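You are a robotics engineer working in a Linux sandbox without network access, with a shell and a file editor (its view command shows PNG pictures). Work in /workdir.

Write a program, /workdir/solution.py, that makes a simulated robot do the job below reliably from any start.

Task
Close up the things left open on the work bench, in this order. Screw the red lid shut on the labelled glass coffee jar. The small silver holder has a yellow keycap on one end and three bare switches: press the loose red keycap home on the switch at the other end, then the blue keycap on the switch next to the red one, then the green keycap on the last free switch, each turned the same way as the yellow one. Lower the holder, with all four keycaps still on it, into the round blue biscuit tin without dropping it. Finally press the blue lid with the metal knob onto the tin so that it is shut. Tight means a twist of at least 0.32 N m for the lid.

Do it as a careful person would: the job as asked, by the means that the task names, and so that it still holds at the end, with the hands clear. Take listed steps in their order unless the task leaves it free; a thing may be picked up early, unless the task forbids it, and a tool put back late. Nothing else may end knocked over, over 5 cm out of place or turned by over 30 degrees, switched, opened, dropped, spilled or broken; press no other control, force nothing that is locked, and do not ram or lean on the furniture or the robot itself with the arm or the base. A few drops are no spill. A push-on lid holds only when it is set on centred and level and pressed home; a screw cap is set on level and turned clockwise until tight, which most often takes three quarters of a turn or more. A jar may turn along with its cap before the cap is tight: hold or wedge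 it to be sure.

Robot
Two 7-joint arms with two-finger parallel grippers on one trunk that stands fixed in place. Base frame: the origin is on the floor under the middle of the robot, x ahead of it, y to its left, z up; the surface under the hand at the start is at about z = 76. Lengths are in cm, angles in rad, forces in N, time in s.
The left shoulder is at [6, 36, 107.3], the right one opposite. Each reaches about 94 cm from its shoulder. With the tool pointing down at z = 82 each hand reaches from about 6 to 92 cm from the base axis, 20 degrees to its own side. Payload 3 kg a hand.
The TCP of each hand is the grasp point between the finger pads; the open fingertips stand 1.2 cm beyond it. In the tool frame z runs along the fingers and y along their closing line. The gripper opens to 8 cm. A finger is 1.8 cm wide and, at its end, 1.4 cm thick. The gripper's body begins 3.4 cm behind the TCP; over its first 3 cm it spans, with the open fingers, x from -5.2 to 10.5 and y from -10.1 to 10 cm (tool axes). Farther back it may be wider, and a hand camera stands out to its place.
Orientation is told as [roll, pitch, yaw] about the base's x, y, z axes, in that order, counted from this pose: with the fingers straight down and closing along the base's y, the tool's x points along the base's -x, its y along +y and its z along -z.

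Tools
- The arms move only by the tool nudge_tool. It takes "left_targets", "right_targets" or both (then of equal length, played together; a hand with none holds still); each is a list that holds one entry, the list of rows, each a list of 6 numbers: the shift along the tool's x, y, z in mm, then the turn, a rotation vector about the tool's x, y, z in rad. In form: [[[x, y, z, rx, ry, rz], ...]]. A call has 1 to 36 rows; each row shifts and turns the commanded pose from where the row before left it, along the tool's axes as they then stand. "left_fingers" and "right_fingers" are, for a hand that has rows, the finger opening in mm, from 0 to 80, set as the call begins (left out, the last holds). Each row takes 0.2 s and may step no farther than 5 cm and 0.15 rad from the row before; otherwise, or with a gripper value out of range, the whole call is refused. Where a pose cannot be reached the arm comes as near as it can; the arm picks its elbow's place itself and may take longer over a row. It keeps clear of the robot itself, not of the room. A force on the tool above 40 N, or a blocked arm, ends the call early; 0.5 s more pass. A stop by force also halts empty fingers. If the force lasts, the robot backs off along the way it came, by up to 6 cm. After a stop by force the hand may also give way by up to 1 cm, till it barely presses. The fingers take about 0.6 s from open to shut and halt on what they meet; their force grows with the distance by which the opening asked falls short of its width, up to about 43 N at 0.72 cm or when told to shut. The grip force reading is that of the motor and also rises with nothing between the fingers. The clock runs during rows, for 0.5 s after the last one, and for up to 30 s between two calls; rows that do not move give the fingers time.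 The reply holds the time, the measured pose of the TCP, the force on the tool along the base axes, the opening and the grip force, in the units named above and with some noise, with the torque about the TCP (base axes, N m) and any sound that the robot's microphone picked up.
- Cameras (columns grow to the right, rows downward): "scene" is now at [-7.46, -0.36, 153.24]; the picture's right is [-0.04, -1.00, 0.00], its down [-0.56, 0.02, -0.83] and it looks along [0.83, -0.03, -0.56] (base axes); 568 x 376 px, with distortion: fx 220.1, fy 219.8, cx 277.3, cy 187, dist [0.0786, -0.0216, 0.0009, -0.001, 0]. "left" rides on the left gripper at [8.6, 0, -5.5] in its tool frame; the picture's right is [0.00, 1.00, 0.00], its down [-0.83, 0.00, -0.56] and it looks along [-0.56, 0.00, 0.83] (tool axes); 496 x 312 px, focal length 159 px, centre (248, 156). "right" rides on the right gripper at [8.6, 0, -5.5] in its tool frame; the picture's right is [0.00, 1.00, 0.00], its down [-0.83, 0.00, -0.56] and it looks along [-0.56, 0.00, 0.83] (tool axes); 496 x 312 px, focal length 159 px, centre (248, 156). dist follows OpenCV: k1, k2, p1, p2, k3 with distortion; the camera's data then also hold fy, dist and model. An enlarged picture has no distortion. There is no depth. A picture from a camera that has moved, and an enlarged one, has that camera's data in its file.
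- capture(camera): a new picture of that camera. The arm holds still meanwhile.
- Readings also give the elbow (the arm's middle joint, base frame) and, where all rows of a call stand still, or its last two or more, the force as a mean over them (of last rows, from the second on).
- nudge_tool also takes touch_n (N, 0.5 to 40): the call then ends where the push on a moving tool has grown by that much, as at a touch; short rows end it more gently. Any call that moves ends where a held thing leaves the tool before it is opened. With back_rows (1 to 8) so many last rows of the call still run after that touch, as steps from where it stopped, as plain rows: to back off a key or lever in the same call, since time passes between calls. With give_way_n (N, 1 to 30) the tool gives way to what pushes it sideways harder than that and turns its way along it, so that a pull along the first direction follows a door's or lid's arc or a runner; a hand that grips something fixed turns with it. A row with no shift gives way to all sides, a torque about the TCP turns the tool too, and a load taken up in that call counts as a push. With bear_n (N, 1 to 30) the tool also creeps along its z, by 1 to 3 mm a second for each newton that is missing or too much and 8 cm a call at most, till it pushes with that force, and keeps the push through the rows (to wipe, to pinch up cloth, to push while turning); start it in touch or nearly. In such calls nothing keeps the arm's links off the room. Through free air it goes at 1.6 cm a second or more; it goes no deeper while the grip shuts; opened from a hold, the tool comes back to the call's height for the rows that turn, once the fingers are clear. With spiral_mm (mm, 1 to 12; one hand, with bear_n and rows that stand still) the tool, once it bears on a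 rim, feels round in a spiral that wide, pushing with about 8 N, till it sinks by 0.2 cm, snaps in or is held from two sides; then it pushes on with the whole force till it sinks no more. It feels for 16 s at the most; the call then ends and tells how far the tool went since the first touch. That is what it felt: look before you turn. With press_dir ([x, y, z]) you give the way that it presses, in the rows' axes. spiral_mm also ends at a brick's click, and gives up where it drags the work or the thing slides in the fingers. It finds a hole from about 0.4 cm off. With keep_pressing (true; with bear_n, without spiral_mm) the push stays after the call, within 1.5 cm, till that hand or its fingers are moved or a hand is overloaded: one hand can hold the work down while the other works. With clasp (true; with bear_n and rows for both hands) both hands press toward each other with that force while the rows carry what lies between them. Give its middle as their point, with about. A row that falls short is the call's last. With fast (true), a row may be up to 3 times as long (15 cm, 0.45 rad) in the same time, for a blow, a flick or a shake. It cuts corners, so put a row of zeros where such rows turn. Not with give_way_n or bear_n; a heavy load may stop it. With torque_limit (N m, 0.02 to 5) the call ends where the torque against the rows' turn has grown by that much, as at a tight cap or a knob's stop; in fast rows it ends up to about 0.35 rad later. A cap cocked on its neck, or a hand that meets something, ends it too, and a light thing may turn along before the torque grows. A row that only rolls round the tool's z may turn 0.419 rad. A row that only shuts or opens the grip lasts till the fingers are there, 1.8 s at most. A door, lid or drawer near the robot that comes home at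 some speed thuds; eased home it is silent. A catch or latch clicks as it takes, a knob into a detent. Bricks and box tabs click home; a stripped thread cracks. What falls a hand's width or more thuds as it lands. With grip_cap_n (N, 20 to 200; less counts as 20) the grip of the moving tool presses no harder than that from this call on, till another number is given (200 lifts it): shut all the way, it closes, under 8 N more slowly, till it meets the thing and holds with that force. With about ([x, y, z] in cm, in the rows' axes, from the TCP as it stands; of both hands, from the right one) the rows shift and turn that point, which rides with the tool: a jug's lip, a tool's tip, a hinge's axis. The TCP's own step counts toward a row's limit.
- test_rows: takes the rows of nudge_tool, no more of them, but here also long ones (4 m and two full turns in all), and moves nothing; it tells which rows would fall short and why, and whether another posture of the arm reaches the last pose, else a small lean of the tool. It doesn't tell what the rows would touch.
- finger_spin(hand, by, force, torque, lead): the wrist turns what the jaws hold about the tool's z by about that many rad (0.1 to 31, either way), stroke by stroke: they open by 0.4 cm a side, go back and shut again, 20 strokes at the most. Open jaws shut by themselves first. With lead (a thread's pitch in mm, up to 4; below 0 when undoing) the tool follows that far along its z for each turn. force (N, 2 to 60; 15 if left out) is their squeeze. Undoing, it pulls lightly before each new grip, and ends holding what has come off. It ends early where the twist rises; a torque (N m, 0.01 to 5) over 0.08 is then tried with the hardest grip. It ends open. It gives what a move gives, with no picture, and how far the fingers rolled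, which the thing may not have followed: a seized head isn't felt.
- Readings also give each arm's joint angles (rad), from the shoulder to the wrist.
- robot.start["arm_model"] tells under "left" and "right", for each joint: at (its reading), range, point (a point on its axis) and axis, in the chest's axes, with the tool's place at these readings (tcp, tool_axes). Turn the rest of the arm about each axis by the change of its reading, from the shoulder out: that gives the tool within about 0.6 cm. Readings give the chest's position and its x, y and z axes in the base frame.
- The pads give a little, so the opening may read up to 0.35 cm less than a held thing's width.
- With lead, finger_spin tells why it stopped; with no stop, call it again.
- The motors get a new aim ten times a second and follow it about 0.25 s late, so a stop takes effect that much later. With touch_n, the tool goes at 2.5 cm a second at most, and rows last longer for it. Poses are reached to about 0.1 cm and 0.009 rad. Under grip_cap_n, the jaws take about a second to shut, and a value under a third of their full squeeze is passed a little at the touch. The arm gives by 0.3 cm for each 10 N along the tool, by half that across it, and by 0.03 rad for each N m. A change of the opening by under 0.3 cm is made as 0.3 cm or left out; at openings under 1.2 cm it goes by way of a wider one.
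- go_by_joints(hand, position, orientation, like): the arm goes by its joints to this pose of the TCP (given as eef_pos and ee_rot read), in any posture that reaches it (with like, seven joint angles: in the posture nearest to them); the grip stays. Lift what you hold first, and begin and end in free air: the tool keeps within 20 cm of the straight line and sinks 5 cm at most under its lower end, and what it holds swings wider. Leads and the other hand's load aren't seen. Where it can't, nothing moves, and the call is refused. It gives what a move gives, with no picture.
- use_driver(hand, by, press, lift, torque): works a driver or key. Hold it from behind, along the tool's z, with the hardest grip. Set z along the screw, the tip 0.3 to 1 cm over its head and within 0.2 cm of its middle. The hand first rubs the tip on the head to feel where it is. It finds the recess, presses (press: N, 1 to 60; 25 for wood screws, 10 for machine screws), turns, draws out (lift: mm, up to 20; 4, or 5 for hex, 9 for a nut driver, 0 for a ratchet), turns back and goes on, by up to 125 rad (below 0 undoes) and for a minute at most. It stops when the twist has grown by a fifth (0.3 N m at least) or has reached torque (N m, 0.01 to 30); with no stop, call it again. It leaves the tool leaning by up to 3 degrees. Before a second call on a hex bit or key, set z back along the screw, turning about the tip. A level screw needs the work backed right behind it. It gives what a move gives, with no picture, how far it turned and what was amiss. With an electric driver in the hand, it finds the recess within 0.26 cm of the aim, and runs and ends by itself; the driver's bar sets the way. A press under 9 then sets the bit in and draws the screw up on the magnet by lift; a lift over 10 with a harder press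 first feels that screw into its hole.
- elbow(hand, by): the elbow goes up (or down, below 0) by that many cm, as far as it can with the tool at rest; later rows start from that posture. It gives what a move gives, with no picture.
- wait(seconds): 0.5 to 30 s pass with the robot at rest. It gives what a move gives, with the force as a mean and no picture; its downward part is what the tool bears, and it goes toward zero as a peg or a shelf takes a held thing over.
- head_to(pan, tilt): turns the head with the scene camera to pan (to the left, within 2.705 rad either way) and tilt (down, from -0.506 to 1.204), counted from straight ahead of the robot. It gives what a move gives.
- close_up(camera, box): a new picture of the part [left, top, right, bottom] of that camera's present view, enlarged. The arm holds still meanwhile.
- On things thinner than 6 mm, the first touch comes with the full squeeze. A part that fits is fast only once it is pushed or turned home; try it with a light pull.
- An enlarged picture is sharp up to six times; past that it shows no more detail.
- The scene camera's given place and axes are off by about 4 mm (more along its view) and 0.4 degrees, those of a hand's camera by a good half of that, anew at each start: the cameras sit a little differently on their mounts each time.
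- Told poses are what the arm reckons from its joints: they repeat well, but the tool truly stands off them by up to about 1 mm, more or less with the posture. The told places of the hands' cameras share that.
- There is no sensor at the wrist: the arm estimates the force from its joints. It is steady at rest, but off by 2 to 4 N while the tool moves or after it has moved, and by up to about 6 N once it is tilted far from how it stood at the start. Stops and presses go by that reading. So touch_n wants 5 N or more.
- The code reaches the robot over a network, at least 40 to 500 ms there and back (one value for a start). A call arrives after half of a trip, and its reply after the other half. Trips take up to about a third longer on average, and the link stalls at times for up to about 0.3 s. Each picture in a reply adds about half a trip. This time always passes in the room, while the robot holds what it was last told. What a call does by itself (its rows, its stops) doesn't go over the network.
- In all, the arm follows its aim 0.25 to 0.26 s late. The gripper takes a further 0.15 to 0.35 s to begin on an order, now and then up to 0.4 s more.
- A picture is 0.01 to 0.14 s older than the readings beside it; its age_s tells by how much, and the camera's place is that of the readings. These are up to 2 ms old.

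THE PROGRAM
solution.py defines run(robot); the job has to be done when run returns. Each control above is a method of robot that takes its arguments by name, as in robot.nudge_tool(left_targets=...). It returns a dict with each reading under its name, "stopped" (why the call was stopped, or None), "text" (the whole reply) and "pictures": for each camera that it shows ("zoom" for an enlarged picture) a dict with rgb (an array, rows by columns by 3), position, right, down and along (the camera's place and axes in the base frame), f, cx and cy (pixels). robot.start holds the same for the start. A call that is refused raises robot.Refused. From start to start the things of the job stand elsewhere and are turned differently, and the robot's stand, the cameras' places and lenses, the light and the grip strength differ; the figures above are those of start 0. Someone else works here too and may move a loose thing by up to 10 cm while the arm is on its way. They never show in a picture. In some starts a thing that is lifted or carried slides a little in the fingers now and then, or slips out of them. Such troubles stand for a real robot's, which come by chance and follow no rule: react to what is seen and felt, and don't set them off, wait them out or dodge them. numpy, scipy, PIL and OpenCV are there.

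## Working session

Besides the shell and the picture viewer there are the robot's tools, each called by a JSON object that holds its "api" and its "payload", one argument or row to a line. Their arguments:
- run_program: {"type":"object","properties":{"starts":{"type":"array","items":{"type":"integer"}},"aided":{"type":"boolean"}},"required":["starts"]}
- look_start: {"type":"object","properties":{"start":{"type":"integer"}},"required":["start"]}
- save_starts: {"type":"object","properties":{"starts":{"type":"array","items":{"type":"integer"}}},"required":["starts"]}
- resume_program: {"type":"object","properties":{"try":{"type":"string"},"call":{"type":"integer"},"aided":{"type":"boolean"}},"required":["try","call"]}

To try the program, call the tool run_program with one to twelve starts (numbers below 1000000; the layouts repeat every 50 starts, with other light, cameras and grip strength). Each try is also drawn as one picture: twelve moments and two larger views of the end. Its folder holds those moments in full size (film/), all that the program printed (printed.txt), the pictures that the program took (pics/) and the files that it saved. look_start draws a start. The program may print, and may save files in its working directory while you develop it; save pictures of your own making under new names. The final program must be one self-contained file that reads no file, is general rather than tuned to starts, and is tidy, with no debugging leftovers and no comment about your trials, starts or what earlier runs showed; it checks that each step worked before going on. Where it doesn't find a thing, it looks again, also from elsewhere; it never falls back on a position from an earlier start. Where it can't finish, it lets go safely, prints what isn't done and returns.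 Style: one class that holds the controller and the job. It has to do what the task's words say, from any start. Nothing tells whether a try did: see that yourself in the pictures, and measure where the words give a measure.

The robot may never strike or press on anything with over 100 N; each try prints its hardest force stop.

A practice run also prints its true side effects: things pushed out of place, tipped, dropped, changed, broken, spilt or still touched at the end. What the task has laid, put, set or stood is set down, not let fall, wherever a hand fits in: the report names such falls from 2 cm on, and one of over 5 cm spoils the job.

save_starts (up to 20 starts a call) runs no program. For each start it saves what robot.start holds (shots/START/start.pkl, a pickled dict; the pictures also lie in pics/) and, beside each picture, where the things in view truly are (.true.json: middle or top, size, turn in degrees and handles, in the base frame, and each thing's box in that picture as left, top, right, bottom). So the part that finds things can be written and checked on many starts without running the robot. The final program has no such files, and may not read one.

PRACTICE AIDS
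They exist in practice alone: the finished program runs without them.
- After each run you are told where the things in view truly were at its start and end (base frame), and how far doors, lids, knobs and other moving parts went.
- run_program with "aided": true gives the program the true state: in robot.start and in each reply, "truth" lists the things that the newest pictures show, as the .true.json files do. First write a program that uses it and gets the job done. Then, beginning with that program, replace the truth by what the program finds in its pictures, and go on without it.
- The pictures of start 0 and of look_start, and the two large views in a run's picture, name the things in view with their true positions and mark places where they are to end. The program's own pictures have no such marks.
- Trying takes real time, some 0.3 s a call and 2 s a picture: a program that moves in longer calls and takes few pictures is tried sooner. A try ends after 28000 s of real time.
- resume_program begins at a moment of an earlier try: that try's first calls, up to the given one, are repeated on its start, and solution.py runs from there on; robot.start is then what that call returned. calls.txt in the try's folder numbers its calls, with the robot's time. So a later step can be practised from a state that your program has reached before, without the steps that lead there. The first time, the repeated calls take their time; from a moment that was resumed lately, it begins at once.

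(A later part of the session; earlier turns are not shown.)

View /workdir/runs/044_start39/film.png

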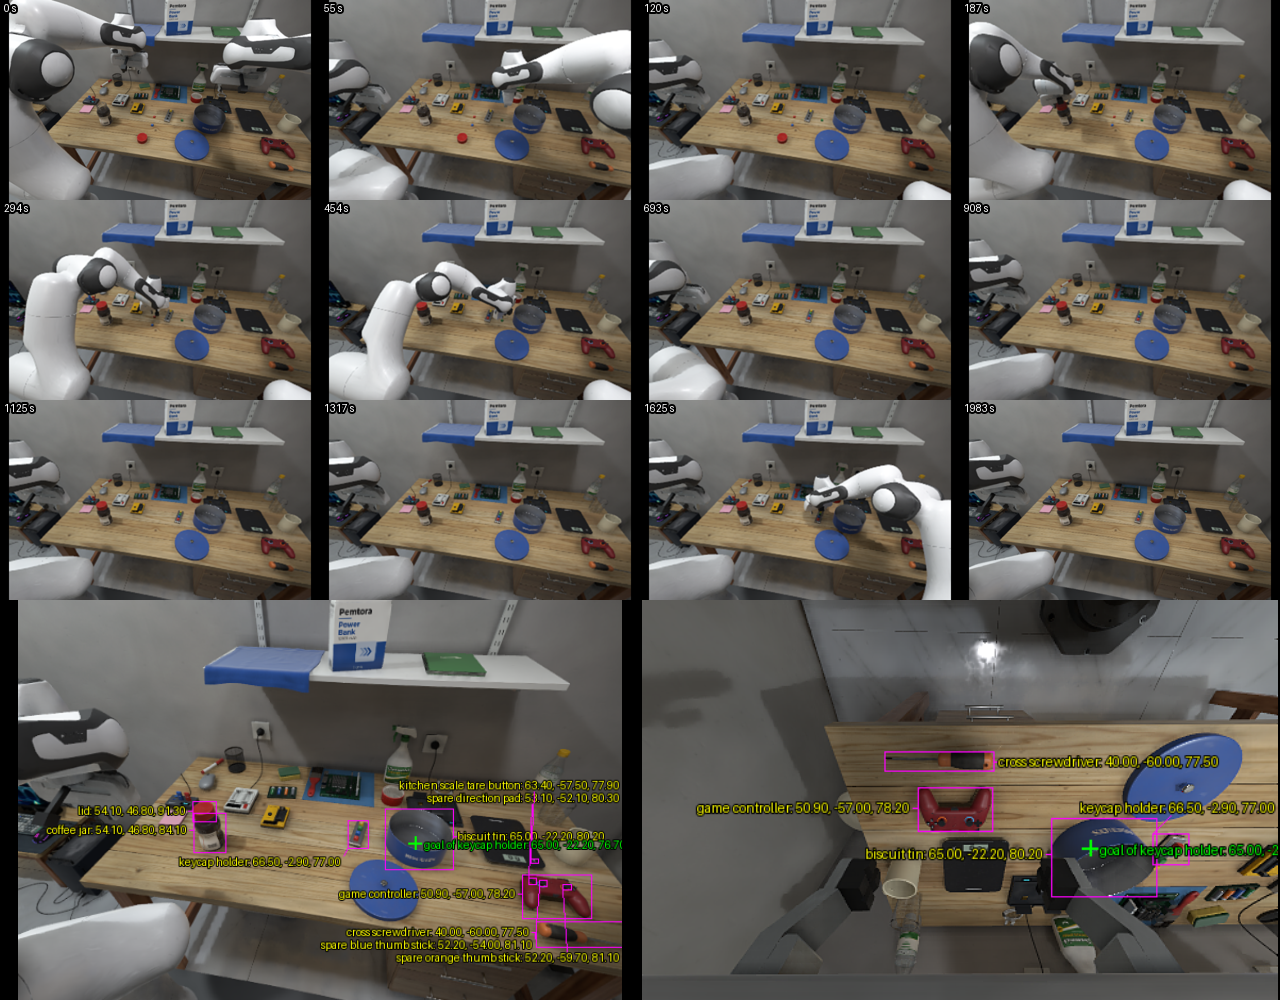

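```bash
cd /workdir; ls; wc -l parts/*; cat parts/00_head.py parts/20_plan.py
```

```text
__pycache__
build.sh
cal.pkl
cal.py
cal2.pkl
cal3.py
cal4.py
cal5.py
cal6.py
cal7.py
cal8.py
chk.py
data.py
dev.py
dev_old.py
ed.py
ev.py
ev10.py
ev11.py
ev12.py
ev13.py
ev2.py
ev3.py
ev4.py
ev5.py
ev6.py
ev7.py
ev8.py
ev9.py
ident.py
jf.py
job.py
jy.py
jy2.py
kin.py
lab.py
lab2.py
lab3.py
lab4.py
last.sh
let.py
let2.py
lg.sh
lib.py
mont.py
mp.py
parts
parts_aided_v1
pics
qz.py
rect.py
runs
shots
sm.sh
sn.py
sol_044.py
sol_aided.py
sol_dev.py
solution.py
start0
tinclear.py
tr.py
vis0.py
vp.py
vs.sh
vw.py
  128 parts/00_head.py
  307 parts/05_pictures.py
  157 parts/10_arms.py
  280 parts/20_plan.py
  201 parts/30_jar.py
  101 parts/40_caps.py
  126 parts/50_tin.py
  240 parts/60_eyes.py
   56 parts/90_job.py
 1596 total
"""Screw the coffee jar shut, fit three keycaps, pack their holder into the tin and shut the tin.

Lengths are in cm and angles in rad, in the base frame.
A pose of a hand is [x, y, z, yaw, pitch, roll]; a positive pitch raises the camera's side.
A place of a thing is [x, y, z of its underside, yaw].
A grip is a hand's pose on a thing: (shift along its x, height over its underside, yaw, pitch).
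"""
from contextlib import contextmanager, suppress
from itertools import combinations, product, takewhile

import cv2
import numpy as np
from scipy import ndimage
from scipy.optimize import least_squares
from scipy.spatial import ConvexHull
from scipy.spatial.transform import Rotation

PI = np.pi
HANDS = ('left', 'right')
SIDE = {'left': 1, 'right': -1}
OTHER = {'left': 'right', 'right': 'left'}
DOWN = np.diag([-1.0, 1.0, -1.0])
UP = np.array([0, 0, 1.0, 0, 0, 0])
TURN = np.array([0, 0, 0, 1.0, 0, 0])

# The robot.
TIP = 1.2                           # fingertips beyond the TCP
WRIST_BACK, WRIST_OUT = 20.7, 8.8   # the wrist, behind the TCP and off the tool's axis
STRETCH = 69.5                      # most that is asked between shoulder and wrist
TWIST = (-3.4, 2.0)                 # used range of the last joint
PARKING = {hand: np.array([33, 56 * SIDE[hand], 108, 0, 0, 0]) for hand in HANDS}
SIDE_POSTURE = np.array([0.34, 0.46, -0.19, 2.0, -2.46, 0.91, -0.34])

# The things.
TABLE = 76.0
CAPS = ('red keycap', 'blue keycap', 'green keycap')
SWITCH = {'red keycap': -3.9, 'blue keycap': -1.3, 'green keycap': 1.3, 'yellow keycap': 3.9}
CAP_SEAT, CAP_HEIGHT = 2.0, 0.95    # a fitted keycap's underside over the holder's; its height
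SWITCH_TOP, DECK = 1.92, 1.6        # heights on the holder
ON_SIDE = 1.81                      # the tilt of a keycap that lies on one of its sloping sides
TIPPING = (-0.3, 0.8)               # the hand's pitches between which it tips such a keycap over
SKEWS = (0, 0.18, -0.18, 0.35, -0.35)   # how far off square the fingers may meet a keycap
LEANS = (0, -0.4, 0.6)              # the hand's pitches at a keycap; leaning, it reaches farther
JAR_RIM, JAR_WAIST, LID_SEAT = 16.3, 6.3, 14.35
THREAD = 1.5 * PI                   # the red lid's turn on the jar from set on to tight
TIN_FLOOR, TIN_RIM, TIN_SEAT, KNOB_TOP = 0.4, 8.5, 7.05, 3.35
CLUTTER_HEIGHT, OVER_ALL = 4.0, 20.0
# Upright cylinders that enclose each thing: (shift along its x, radius, height).
BULK = {'jar': [(0, 4.0, 13.0), (0, 3.3, 16.8)],
        'red lid': [(0, 3.3, 2.6)],
        'tin': [(0, 9.8, TIN_RIM)],
        'blue lid': [(0, 10.1, 1.8), (0, 1.1, 3.4)],
        'holder': [(x, 2.6, 2.95) for x in (-4.4, -2.2, 0, 2.2, 4.4)],
        **{cap: [(0, 1.15, 1.0)] for cap in CAPS}}
# How each thing is taken: finger opening in mm, least and most gap when held, height to look from.
HANDLING = {'jar': (80, 6.0, 6.8, 7.0), 'red lid': (80, 6.0, 6.8, 8.0),
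            'blue lid': (46, 1.7, 2.3, 8.0), 'holder': (58, 3.8, 4.45, 7.0),
            **{cap: (28, 0.9, 2.5, 4.5) for cap in CAPS}}

# The grid of the map of the bench.
MAP_X, MAP_Y, CELL = (25.0, 105.0), (-60.0, 80.0), 0.5


class Trouble(Exception):
    """A step did not go as planned."""


def wrap(angle):
    return (angle + PI) % (2 * PI) - PI


def heading(yaw):
    return np.array([np.cos(yaw), np.sin(yaw), 0.0])


def tool_axes(pose):
    return Rotation.from_euler('ZXY', [pose[3], pose[5], pose[4]]).as_matrix() @ DOWN


def pose_on(place, grip):
    shift, height, yaw, pitch = grip
    return np.r_[place[:3] + shift * heading(place[3]) + [0, 0, height], place[3] + yaw, pitch, 0]


def low_grip(shift, gap, yaw, pitch):
    """The grip that leaves a gap between the fingertips and the level of the thing's underside."""
    return shift, gap + TIP * np.cos(pitch) + 0.9 * np.sin(abs(pitch)), yaw, pitch


def squared(name, grip):
    """The grip that results: a keycap turns square to the fingers as they shut."""
    shift, height, yaw, pitch = grip
    return shift, height, round(2 * yaw / PI) * PI / 2 if name in CAPS else yaw, pitch


def ring(radius, z, count=16):
    angles = np.arange(count) * 2 * PI / count
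    return np.c_[radius * np.cos(angles), radius * np.sin(angles), np.full(count, float(z))]


def between(start, end, step, turn):
    """Evenly spaced poses from after start up to end."""
    change = end - start
    count = max(1, np.linalg.norm(change[:3]) / step, np.linalg.norm(change[3:]) / turn)
    count = int(np.ceil(count - 1e-6))
    return [start + change * (i + 1) / count for i in range(count)]


def hand_points(opening):
    """Points on the hand's outline in the tool frame, at a finger opening in mm."""
    half = opening / 20
    fingers = product((-0.9, 0.9), (-1, 1), ((0, TIP), (1.4, TIP), (2.0, -1.0), (2.7, -3.4)))
    points = [(x, side * (half + out), z) for x, side, (out, z) in fingers]
    for y in np.linspace(-10.2, 10.2, 13):
        thick = 3.2 - 0.9 * (y / 10.2) ** 2
        points += [(side * x, y, z) for side in (-1, 1)
                   for x, z in ((1.8, -3.4), (thick, -5.0), (thick, -10.0))]
    points += product([-5.2], (-1.8, 0, 1.8), (-4.4, -9.0))
    points += [(x, y, z) for y in (-1.2, 1.2)
               for x, z in ((9.0, -4.6), (7.2, -6.0), (11.0, -6.6), (5.0, -8.0))]
    return np.vstack([points, ring(5.3, -11.0), ring(5.3, -15.0)])


# The wrist housing: outward from the shoulder, to the left, and toward the fingers.
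WRIST_POINTS = np.array([(5.3 * np.sin(a), y, 5.3 * np.cos(a))
                         for a in np.linspace(-1.5, 1.5, 7) for y in np.linspace(-12, 5.5, 6)])


    # ------------------------------------------------------------ planning

    def nearer_hand(self, place):
        return min(HANDS, key=lambda hand: np.linalg.norm(place[:3] - self.shoulder[hand]))

    def wrist(self, hand, pose):
        """The wrist's position at this pose, and the way from there out to the tool's axis."""
        along = tool_axes(pose)[:, 2]
        behind = pose[:3] - WRIST_BACK * along
        out = behind - self.shoulder[hand]
        out -= (out @ along) * along
        out /= np.linalg.norm(out)
        return behind - WRIST_OUT * out, out

    def slack(self, hand, pose):
        """How much reach is to spare at a pose; below 0 if the arm is not to go there."""
        wrist, out = self.wrist(hand, pose)
        axes = tool_axes(pose)
        twist = SIDE[hand] * np.arctan2(-out @ axes[:, 1], -out @ axes[:, 0])
        spare_twist = (TWIST[1] - TWIST[0]) / 2 - abs(wrap(twist - np.mean(TWIST)))
        distance = np.linalg.norm(wrist - self.shoulder[hand])
        apart = np.linalg.norm((pose - PARKING[OTHER[hand]])[:2])
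        return min(STRETCH - distance, distance - 22, 12 * spare_twist, apart - 30)

    @staticmethod
    def map_value(values, points):
        cells = (points[..., :2] - [MAP_X[0], MAP_Y[0]]) / CELL
        return ndimage.map_coordinates(values, np.moveaxis(cells, -1, 0), order=1, mode='nearest')

    def clearance(self, points, ignore=()):
        """The least distance from the points to the things and the clutter on the bench."""
        above = points[:, 2] - TABLE - CLUTTER_HEIGHT
        least = np.maximum(self.map_value(self.clutter, points), above).min()
        for name, place in self.places.items():
            if name in ignore:
                continue
            for shift, radius, height in BULK[name]:
                offset = points - place[:3] - shift * heading(place[3])
                beside = np.hypot(offset[:, 0], offset[:, 1]) - radius
                least = min(least, np.maximum(beside, offset[:, 2] - height).min())
        return least

    def wrist_points(self, hand, pose):
        wrist, out = self.wrist(hand, pose)
        along = tool_axes(pose)[:, 2]
        return wrist + WRIST_POINTS @ np.array([out, np.cross(out, along), along])

    def arm_points(self, hand, pose, opening):
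        return np.vstack([pose[:3] + hand_points(opening) @ tool_axes(pose).T,
                          self.wrist_points(hand, pose)])

    @staticmethod
    def footprint(name, place):
        return np.vstack([place[:3] + shift * heading(place[3]) + ring(radius * part, 0, 20)
                          for shift, radius, _ in BULK[name] for part in (1, 0.6, 0.2)])

    def merit(self, hand, pose, name):
        """How well a hand can work at a pose on the named thing; below 0 if it cannot."""
        slack = self.slack(hand, pose)
        if slack < 0:
            return slack
        ignore = [name]
        if name in CAPS and pose[2] > TABLE + DECK + 0.7 and abs(np.sin(pose[3] - self.places['holder'][3])) < 0.3:
            ignore.append('holder')     # the fingers straddle the row of switches
        room = self.clearance(self.arm_points(hand, pose, HANDLING[name][0]), ignore) - 0.45
        return room if room < 0 else min(room, 1.5) + 0.3 * min(slack, 6)

    def is_clear(self, hand, pose, opening):
        """Whether the arm and its load can pass through a pose."""
        least_slack = min(-1.5, self.slack(hand, self.aim[hand]) - 1)
        points, margin = self.arm_points(hand, pose, opening), 1.0
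        if self.held[hand]:
            name, (shift, height, yaw, _), _ = self.held[hand]
            centre = pose[:3] - shift * heading(pose[3] - yaw) - [0, 0, height]
            points, margin = np.vstack([points, self.footprint(name, np.r_[centre, pose[3] - yaw])]), 0.4
        return self.clearance(points) > margin and self.slack(hand, pose) > least_slack

    def travel(self, hand, goal, alone=True, **options):
        """Go to a pose by a clear way: an empty hand passes over everything, a load is carried low."""
        if alone:
            self.park(OTHER[hand])
        self.raise_elbow(hand)
        start, goal = self.aim[hand].copy(), self.unwound(hand, goal)
        opening = max(self.opening[hand], options.get('fingers', 0))
        lead, heights = [], np.array([0, 1, 2, 3.5, 5, 7, 10, 14, 18, 22])
        if not self.held[hand] and np.linalg.norm((goal - start)[:2]) > 6:
            heights += max(0, TABLE + OVER_ALL - max(start[2], goal[2]))
        if self.held[hand] and self.held[hand][0] in CAPS and goal[2] > start[2] + 1:
            # A keycap is pinched only lightly, so it rises late and has not far to fall.
            poses = between(start, np.r_[goal[:2], start[2], goal[3:]], 1.0, 0.1)
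            poses = list(takewhile(lambda pose: self.is_clear(hand, pose, opening), poses))
            lead = poses[-3:-2]
        for first in [*lead, start]:
            across = np.cross((goal - first)[:3], [0, 0, 1])
            across = np.r_[across / (np.linalg.norm(across) + 1e-6), 0, 0, 0]
            for more, detour in product(heights, (0, 4, -4, 8, -8, 13, -13)):
                path = [first.copy(), (first + goal) / 2 + detour * across, goal.copy()]
                for pose in path:
                    levels = np.arange(max(first[2], goal[2]) + more, pose[2], -1.0)
                    reachable = (z for z in levels if self.slack(hand, np.r_[pose[:2], z, pose[3:]]) > -1)
                    pose[2] = next(reachable, pose[2])
                poses = [path[0], *between(path[0], path[1], 1.5, 0.15),
                         *between(path[1], path[2], 1.5, 0.15)]
                if all(self.is_clear(hand, pose, opening) for pose in poses):
                    self.move(hand, first, *path, goal, **options)
                    return self.settle(hand, limit=0.2, tries=2)
        raise Trouble(f'no clear way for the {hand} hand')

    def grips(self, name):
        """The (merit, hand, grip) by which a thing can be taken where it is, best first."""
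        place = self.places[name]
        if name in CAPS:
            turns = (0, 2) if self.tilt[name] == ON_SIDE else range(4)
            gap = DECK - SWITCH_TOP if place[2] > TABLE + 1 else 0
            grips = [low_grip(0, gap, turn * PI / 2 + skew, pitch)
                     for turn in turns for skew in SKEWS for pitch in LEANS]
        elif name == 'holder':
            grips = [low_grip(shift, 0.55, yaw, pitch)
                     for shift in (0, -2.2, 2.2) for yaw in (0, PI) for pitch in (0, 0.26, -0.26)]
        else:
            height = {'red lid': 2.0, 'jar': LID_SEAT + 1.75, 'blue lid': 3.2}[name]
            grips = [(0, height, yaw, 0) for yaw in np.arange(24) * PI / 12]
        options = [(self.merit(hand, pose_on(place, grip), name), hand, grip)
                   for hand in HANDS for grip in grips]
        return self.ranked(name, options)

    @staticmethod
    def ranked(name, options, least=0.0):
        """The workable (merit, hand, grip), best first; plain grips count for more."""
        def rank(option):
            merit, _, (shift, _, yaw, pitch) = option
            askew = 1.5 * abs(np.sin(yaw)) + 0.5 * abs(np.sin(2 * yaw)) if name in CAPS else 0
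            return 0.2 * abs(shift) + abs(pitch) * (8 if name in CAPS else 1) + askew - merit

        return sorted((option for option in options if option[0] >= least), key=rank)

    @contextmanager
    def imagined(self, name, place):
        """Plan as if a thing stood at another place."""
        before = dict(self.places)
        self.places[name] = place
        try:
            yield
        finally:
            self.places = before

    def is_free(self, name, place, margin=1.0):
        points = self.footprint(name, place)
        return (self.map_value(self.table_edge, points).min() > 2
                and self.clearance(points, [name]) > margin)

    def free_places(self, name, start, turns=(0,)):
        """Free places for a thing on the table, the nearest to start first."""
        steps = np.arange(-24, 25, 1.5)
        changes = np.array(list(product(steps, steps, [0], turns)))
        effort = np.hypot(changes[:, 0], changes[:, 1]) + 3 * np.abs(changes[:, 3])
        for change in changes[np.argsort(effort)][:2500]:
            place = np.r_[start[:2], TABLE, start[3]] + change
            if self.is_free(name, place, 2.5 if name in CAPS else 1.2):
                yield place

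    # ------------------------------------------------------------ handling

    def fetch(self, name, choose):
        """Take a thing once a look from over it confirms its place; choose() gives (hand, grip)."""
        opening, _, _, hover = HANDLING[name]
        for count in range(12):
            hand, grip = choose()
            expected, tilt = self.places[name].copy(), self.tilt[name]
            self.travel(hand, pose_on(expected, grip) + hover * UP, fingers=opening, rest=2)
            self.look(hand, name)
            change = self.places[name] - expected
            if (np.linalg.norm(change[:3]) < 1.2 and abs(wrap(change[3])) < 0.2 and self.tilt[name] == tilt
                    and self.merit(hand, pose_on(self.places[name], grip), name) > -0.25):
                if self.take(hand, name, grip):
                    if name not in CAPS or tilt != 0 or grip[3] or count > 4 or self.sits_well(hand, grip):
                        return hand, squared(name, grip)
                    self.put_back(hand)
                self.look(hand, name)
        raise Trouble(f'the {name} cannot be taken')

    def take(self, hand, name, grip):
        """Go down on a thing from the hovering pose and grip it; back there if that fails."""
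        pose = pose_on(self.places[name], grip)
        over = pose.copy()
        over[2] = self.aim[hand][2]
        self.move(hand, over)
        short = 0.35 if name in CAPS else 0.0
        if self.lower(hand, pose[2] + short, step=0.45, touch=9) < pose[2] + short + 0.3:
            self.settle(hand)
            if name in CAPS:
                self.pinch_keycap(hand, name, pose)
            else:
                self.set_fingers(hand, 0, rest=5)
            if self.is_gripping(hand, name):
                self.held[hand] = (name, squared(name, grip), self.places.pop(name))
                return True
            self.set_fingers(hand, HANDLING[name][0], rest=3)
        self.move(hand, over, step=1.2, rest=1)
        return False

    def pinch_keycap(self, hand, cap, pose):
        """A keycap tapers and holds only at its lowest edge: pinch it lightly, tips on the ground."""
        self.set_fingers(hand, 19.5)
        for depth in (0.3, 0.55, 0.8):
            self.follow(hand, [pose - depth * UP], step=0.12, rest=1)
            if self.error(hand)[2] < -0.12:
                break
        pose = pose.copy()
        pose[2] = self.measured(hand)[2] - 0.04
        self.follow(hand, [pose], rest=1)
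        for opening in (14.5, 11, 7.5) if self.tilt[cap] is None else (14.5,):
            if not self.is_gripping(hand, cap) or opening == 14.5:
                self.set_fingers(hand, opening, rest=3)
        self.pinched_at = (self.measured(hand) - pose)[:3] @ heading(pose[3])
        self.follow(hand, [pose + 0.55 * UP], step=0.25, rest=2)

    def sits_well(self, hand, grip):
        """A keycap shifts when it is pinched askew, and stays put once it lies flat against one pad."""
        if abs(np.sin(2 * grip[2])) > 0.1:
            return False
        quality, slide, roll = self.keycap_in_hand(hand)
        return quality > 0.55 and abs(roll) > 0.05 and abs(slide) < 0.15

    def put_back(self, hand):
        _, grip, place = self.held[hand]
        self.lower(hand, self.aim[hand][2] - 0.4, step=0.15)
        self.let_go(hand, np.r_[place[:3], self.aim[hand][3] - grip[2]])

    def open_hand(self, hand, place=None):
        """Open the fingers; what they held is then taken to be at the place given."""
        (name, _, origin), self.held[hand] = self.held[hand], None
        if place is not None:
            self.places[name] = place
        if name == 'jar':
            self.jar_moved += place - origin
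        self.set_fingers(hand, HANDLING[name][0], rest=3)

    def let_go(self, hand, place=None):
        self.open_hand(hand, place)
        self.move(hand, self.aim[hand] + 4.0 * UP, step=1.2, rest=1)

    def set_down(self, hand, place):
        """Carry the held thing low over the table to a place, and stand it there."""
        name, grip, _ = self.held[hand]
        pose = pose_on(place, grip)
        self.travel(hand, pose + 0.5 * UP, step=1.5, turn=0.1)
        self.lower(hand, pose[2] + (0.05 if name in CAPS else -0.4), step=0.15)
        self.let_go(hand, place)

    def relocate(self, name, good, turns=(0,), wanted=None):
        """Move a thing to the free place, nearest to its own or to wanted(), at which good() holds."""
        plan = {}

        def choose():
            options = self.grips(name)
            origin = wanted() if wanted else self.places[name]
            for place in self.free_places(name, origin, turns) if options else ():
                with self.imagined(name, place):
                    if not good():
                        continue
                for _, hand, grip in options:
                    if self.merit(hand, pose_on(place, squared(name, grip)), name) >= 0:
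                        plan['place'] = place
                        return hand, grip
            raise Trouble(f'no way to move the {name} to a better place')

        hand, _ = self.fetch(name, choose)
        self.set_down(hand, plan['place'])
        self.look(hand, name)

    def make_room(self, wish, things=('jar',)):
        """If just one of these things keeps a wish from holding, stand it aside."""
        for name in things:
            if name in self.places and not wish():
                with self.imagined(name, np.r_[0, 0, TABLE, 0]):
                    possible = wish()
                if possible:
                    self.relocate(name, wish)
```

```bash
cd /workdir; cat parts/40_caps.py parts/50_tin.py parts/90_job.py
```

```text
    # --------------------------------------------------------- the keycaps

    def seat(self, cap):
        """The place of a keycap once it is home on its switch."""
        holder = self.places['holder']
        return np.r_[holder[:3] + SWITCH[cap] * heading(holder[3]) + [0, 0, CAP_SEAT],
                     holder[3] + self.legend_turn]

    def fitting_grips(self, cap):
        """The (merit, hand, grip) that can set a keycap on its switch, fingers across the row."""
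        grips = [(0, TIP, yaw - self.legend_turn, 0) for yaw in (0, PI)]
        options = [(self.merit(hand, pose_on(self.seat(cap), grip), cap), hand, grip)
                   for hand in HANDS for grip in grips]
        return [option for option in options if option[0] >= 0]

    def useful_grips(self, cap, least=0.0):
        """The grips that take a keycap where it lies and can then fit it or tip it up, best first."""
        place, options = self.places[cap], []
        if self.tilt[cap] == 0:
            for (merit, hand, grip), (more, other, fitting) in product(self.grips(cap), self.fitting_grips(cap)):
                if hand == other and abs(wrap(grip[2] - fitting[2])) < PI / 4 and not grip[3]:
                    options.append((min(merit, more), hand, grip))
        elif self.tilt[cap]:
            for hand, turn in product(HANDS, (0, 2) if self.tilt[cap] == ON_SIDE else range(4)):
                grips = [low_grip(0, 0, turn * PI / 2, pitch) for pitch in TIPPING[::1 if turn else -1]]
                if np.cos(place[3] + turn * PI / 2 - self.azimuth(hand, place)) < 0.4:
                    merit = min(self.merit(hand, pose_on(place, grip), cap) for grip in grips)
                    options.append((merit, hand, grips[0]))
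        return self.ranked(cap, options, least)

    def holder_is_handy(self, least=0.0):
        loose = [cap for cap in CAPS if cap not in self.fitted]
        return (all(any(option[0] >= least for option in self.fitting_grips(cap)) for cap in loose)
                and any(option[0] >= least for option in self.packing_grips()))

    def arrange_holder(self):
        """Bring the holder to where all that is left to do on it can be done."""
        if not self.holder_is_handy():
            self.make_room(lambda: bool(self.grips('holder')))
            self.relocate('holder', lambda: self.holder_is_handy(1.3), turns=np.arange(-3, 4) * PI / 6)

    def fit_keycap(self, cap):
        def choose():
            options = self.useful_grips(cap)
            if not options:
                raise Trouble(f'the {cap} lies awkwardly')
            return options[0][1:]

        for _ in range(12):
            self.inspect(cap)
            if self.places[cap][2] < TABLE + 1:
                self.arrange_holder()
            self.make_room(lambda: bool(self.useful_grips(cap)))
            if not self.useful_grips(cap):
                self.make_room(lambda: bool(self.grips(cap)), ('jar', 'holder', *(set(CAPS) - {cap})))
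                self.relocate(cap, lambda: self.tilt[cap] is None or bool(self.useful_grips(cap, 1.0)),
                              turns=np.arange(-4, 4) * PI / 4)
                continue
            hand, grip = self.fetch(cap, choose)
            if self.tilt[cap]:
                self.tip_keycap(hand, grip)
            elif self.put_on_switch(hand, cap, grip):
                self.fitted.append(cap)
                del self.places[cap]
                return
        raise Trouble(f'the {cap} does not snap on')

    def tip_keycap(self, hand, grip):
        """Roll a toppled keycap over by a quarter turn: from its top to its side, from there upright."""
        place = self.held[hand][2]
        pose = pose_on(place, low_grip(0, 0, grip[2], sum(TIPPING) - grip[3]))
        self.move(hand, self.aim[hand] + 0.7 * UP, pose + 1.2 * UP, step=0.5, turn=0.08)
        self.lower(hand, pose[2] + 0.1, step=0.15)
        self.let_go(hand, place)

    def put_on_switch(self, hand, cap, grip):
        """Lay the held keycap on its switch and press it home with the shut fingers."""
        self.hover_over_switch(hand, cap, grip)
        quality, slide, _ = self.keycap_in_hand(hand)
        pose, snaps = pose_on(self.seat(cap), grip), self.snaps
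        pose[:3] += heading(pose[3]) * (slide if quality > 0.55 and abs(slide) > 0.2 else self.pinched_at)
        self.move(hand, pose + 0.6 * UP, step=1.0, rest=1)
        self.settle(hand, limit=0.04, tries=6)
        self.follow(hand, [pose - 0.25 * UP], step=0.15, rest=1)
        self.held[hand], self.places[cap] = None, self.seat(cap) - [0, 0, CAP_SEAT - SWITCH_TOP, 0]
        self.set_fingers(hand, 26, rest=3)
        return self.press_home(hand, pose_on(self.seat(cap), (0, CAP_HEIGHT + TIP, *grip[2:])), snaps)

    def hover_over_switch(self, hand, cap, grip):
        for _ in range(4):
            expected = self.seat(cap)
            pose = pose_on(expected, grip)
            if self.merit(hand, pose, cap) < -0.25:
                raise Trouble('the holder stands awkwardly')
            self.travel(hand, pose + 1.6 * UP, step=1.5, turn=0.1, rest=2)
            self.look(hand, 'holder')
            change = self.seat(cap) - expected
            if np.linalg.norm(change[:2]) < 1.0 and abs(wrap(change[3])) < 0.2:
                return
        raise Trouble('the holder is not where it was seen')

    # ------------------------------------------------------------- the tin

    def packing_pose(self, yaw):
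        """The hand's pose with the holder's edge on the tin's floor.

        The palm is wider than the tin, so the hand rolls until one end of it dips inside,
        and it pitches so that the camera clears the rim.
        """
        tin = self.places['tin']
        centre = tin[:3] - 1.8 * heading(yaw) + 3.6 * heading(yaw + PI / 2)
        return np.r_[centre + [0, 0, TIN_FLOOR + 2.6], yaw, 0.26, 0.385]

    def best_packing(self, hand):
        """The (merit, pose) of the best way for a hand into the tin."""
        options = []
        for yaw in np.arange(24) * PI / 12:
            pose = self.packing_pose(yaw)
            level = pose * [1, 1, 1, 1, 1, 0] + 10 * UP
            room = min(self.clearance(self.wrist_points(hand, pose)),
                       self.clearance(self.arm_points(hand, pose, 58), ['tin', 'holder']))
            slack = min(self.slack(hand, pose), self.slack(hand, level))
            options.append((min(room - 1.5, 0.5 * slack), pose))
        return max(options, key=lambda option: option[0])

    def packing_grips(self):
        """The (merit, hand, grip) by which the holder can be taken and lowered into the tin."""
        options = []
        for hand, yaw in product(HANDS, (0, PI)):
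            grip = (-1.2 * np.cos(yaw), 2.0, yaw, 0.26)
            tin = self.places['tin']
            if np.linalg.norm((tin[:3] - self.shoulder[hand])[:2]) < 78:
                options.append((self.merit(hand, pose_on(self.places['holder'], grip), 'holder'),
                                hand, grip))
        return self.ranked('holder', options)

    def look_into_tin(self, hand):
        for _ in range(3):
            tin = self.places['tin'].copy()
            views = [np.r_[tin[:3] + 4 * heading(yaw) + [0, 0, TIN_RIM + 13], yaw, 0, 0]
                     for yaw in np.arange(12) * PI / 6]
            views = [self.unwound(hand, view) for view in views]
            view = max(views, key=lambda view: min(self.slack(hand, view), 3)
                       - abs(view[3] - self.aim[hand][3]))
            self.travel(hand, view, rest=2)
            seen = self.look(hand, 'tin')
            if np.linalg.norm(self.places['tin'][:2] - tin[:2]) < 1.5:
                return seen
        raise Trouble('the tin is not where it was seen')

    def holder_is_in_tin(self):
        """Whether all four keycaps are to be seen inside the tin."""
        view = self.look_into_tin(self.nearer_hand(self.places['tin']))
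        inside = self.places['tin'][:3] + [0, 0, TIN_FLOOR + CAP_SEAT + CAP_HEIGHT]
        return all(0.2 < blob(view, hue(cap), inside, 9.3)[0] < 8 for cap in SWITCH)

    def pack_holder(self):
        if self.holder_is_in_tin():
            self.packed = True
            self.places.pop('holder', None)
            return
        if self.packed:
            raise Trouble('the holder does not show its four keycaps in the tin')
        self.arrange_holder()

        def choose():
            options = self.packing_grips()
            if not options:
                raise Trouble('the holder stands awkwardly')
            return options[0][1:]

        hand, _ = self.fetch('holder', choose)
        for _ in range(5):
            tin = self.places['tin'].copy()
            merit, pose = self.best_packing(hand)
            if merit < -0.7:
                raise Trouble('the tin is out of reach')
            outward = np.r_[heading(pose[3] + PI / 2), 0, 0, 0]
            entry = pose - 0.9 * outward + 5.0 * UP
            over = entry - 1.0 * outward + 4.6 * UP
            self.travel(hand, over * [1, 1, 1, 1, 1, 0], step=2, turn=0.1, rest=2)
            self.look(hand, 'tin')
            if np.linalg.norm(self.places['tin'][:2] - tin[:2]) < 0.25:
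                break
        else:
            raise Trouble('the tin is not where it was seen')
        self.move(hand, over, turn=0.08)
        self.settle(hand)
        self.follow(hand, [entry, pose - 0.6 * UP], step=0.3, touch_n=6)
        self.check_hold(hand)
        if self.measured(hand)[2] > pose[2] + 0.8:
            self.follow(hand, [entry, over], step=1.0)
            self.move(hand, over * [1, 1, 1, 1, 1, 0])
            raise Trouble('the holder did not get down to the floor of the tin')
        self.held[hand] = None
        self.packed = True
        for opening in (44, 50):
            self.set_fingers(hand, opening, rest=3)
        self.move(hand, entry, over, step=1.0)
        self.move(hand, over * [1, 1, 1, 1, 0, 0] + 2 * UP)
        self.pack_holder()

    def shut_tin(self):
        def choose():
            tin = self.places['tin']
            for _, hand, grip in self.grips('blue lid'):
                if self.merit(hand, pose_on(np.r_[tin[:2], TABLE + TIN_SEAT, 0], grip), 'blue lid') > 0.5:
                    return hand, grip
            raise Trouble('no hand reaches both the blue lid and the tin')

        self.look_into_tin(choose()[0])
        hand, grip = self.fetch('blue lid', choose)
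        for nudge in (np.zeros(3), *ring(0.25, 0, 6)):
            place = np.r_[self.places['tin'][:3] + nudge + [0, 0, TIN_SEAT], 0]
            seat, snaps = pose_on(place, grip), self.snaps
            self.travel(hand, seat + 2.4 * UP, step=2)
            self.settle(hand)
            reached = self.lower(hand, seat[2] - 0.2, step=0.2)
            self.check_hold(hand)
            if reached < seat[2] + 0.45 and self.press(hand, (0.4, 0.8), snaps):
                self.open_hand(hand, place)
                if not self.press_home(hand, pose_on(place, (0, KNOB_TOP + TIP, *grip[2:])), snaps):
                    raise Trouble('the blue lid does not hold')
                return
            self.move(hand, self.aim[hand] + 2.0 * UP, step=0.7)
        raise Trouble('the blue lid does not go onto the tin')

    # ------------------------------------------------------------- the job

    def recover(self):
        """Stand down what is held, let go and rise clear."""
        if self.bracing:
            self.release_jar()
        for hand in HANDS:
            if self.held[hand]:
                name, _, origin = self.held[hand]
                try:
                    self.check_hold(hand)
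                    self.set_down(hand, next(self.free_places(name, origin), origin))
                except Trouble:
                    self.held[hand] = None
                    self.places.setdefault(name, origin)
            if not self.parked[hand]:
                self.set_fingers(hand, max(self.opening[hand], min(80, 10 * self.gap(hand) + 12)), rest=3)
                pose = self.aim[hand].copy()
                pose[2] = max(pose[2], TABLE + 22)
                self.follow(hand, [pose, pose * [1, 1, 1, 1, 0, 0]], step=2)

    def attempt(self, step, tries):
        """Do a step, finding the things anew before each further try; False if no try works."""
        for count in range(tries):
            try:
                if count:
                    self.recover()
                    (self.look_around if count % 2 else self.survey)()
                step()
                return True
            except Exception as why:    # whatever went wrong, let go and look again
                print('trouble:', why)
        return False

    def run(self):
        steps = [('finding the things', self.survey, 3),
                 ('reading the yellow keycap', lambda: self.inspect('holder', self.read_legend), 5),
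                 ('screwing the jar shut', self.close_jar, 6),
                 *[(f'fitting the {cap}', lambda cap=cap: self.fit_keycap(cap), 12) for cap in CAPS],
                 ('lowering the holder into the tin', self.pack_holder, 6),
                 ('shutting the tin', self.shut_tin, 6),
                 ('standing the jar back', self.return_jar, 3)]
        while steps and self.attempt(*steps[0][1:]):
            print('done:', steps.pop(0)[0])
        self.attempt(self.finish, 2)
        for name, _, _ in steps:
            print('not done:', name)

    def finish(self):
        self.recover()
        for hand in HANDS:
            self.park(hand)


def run(robot):
    BenchJob(robot).run()
```

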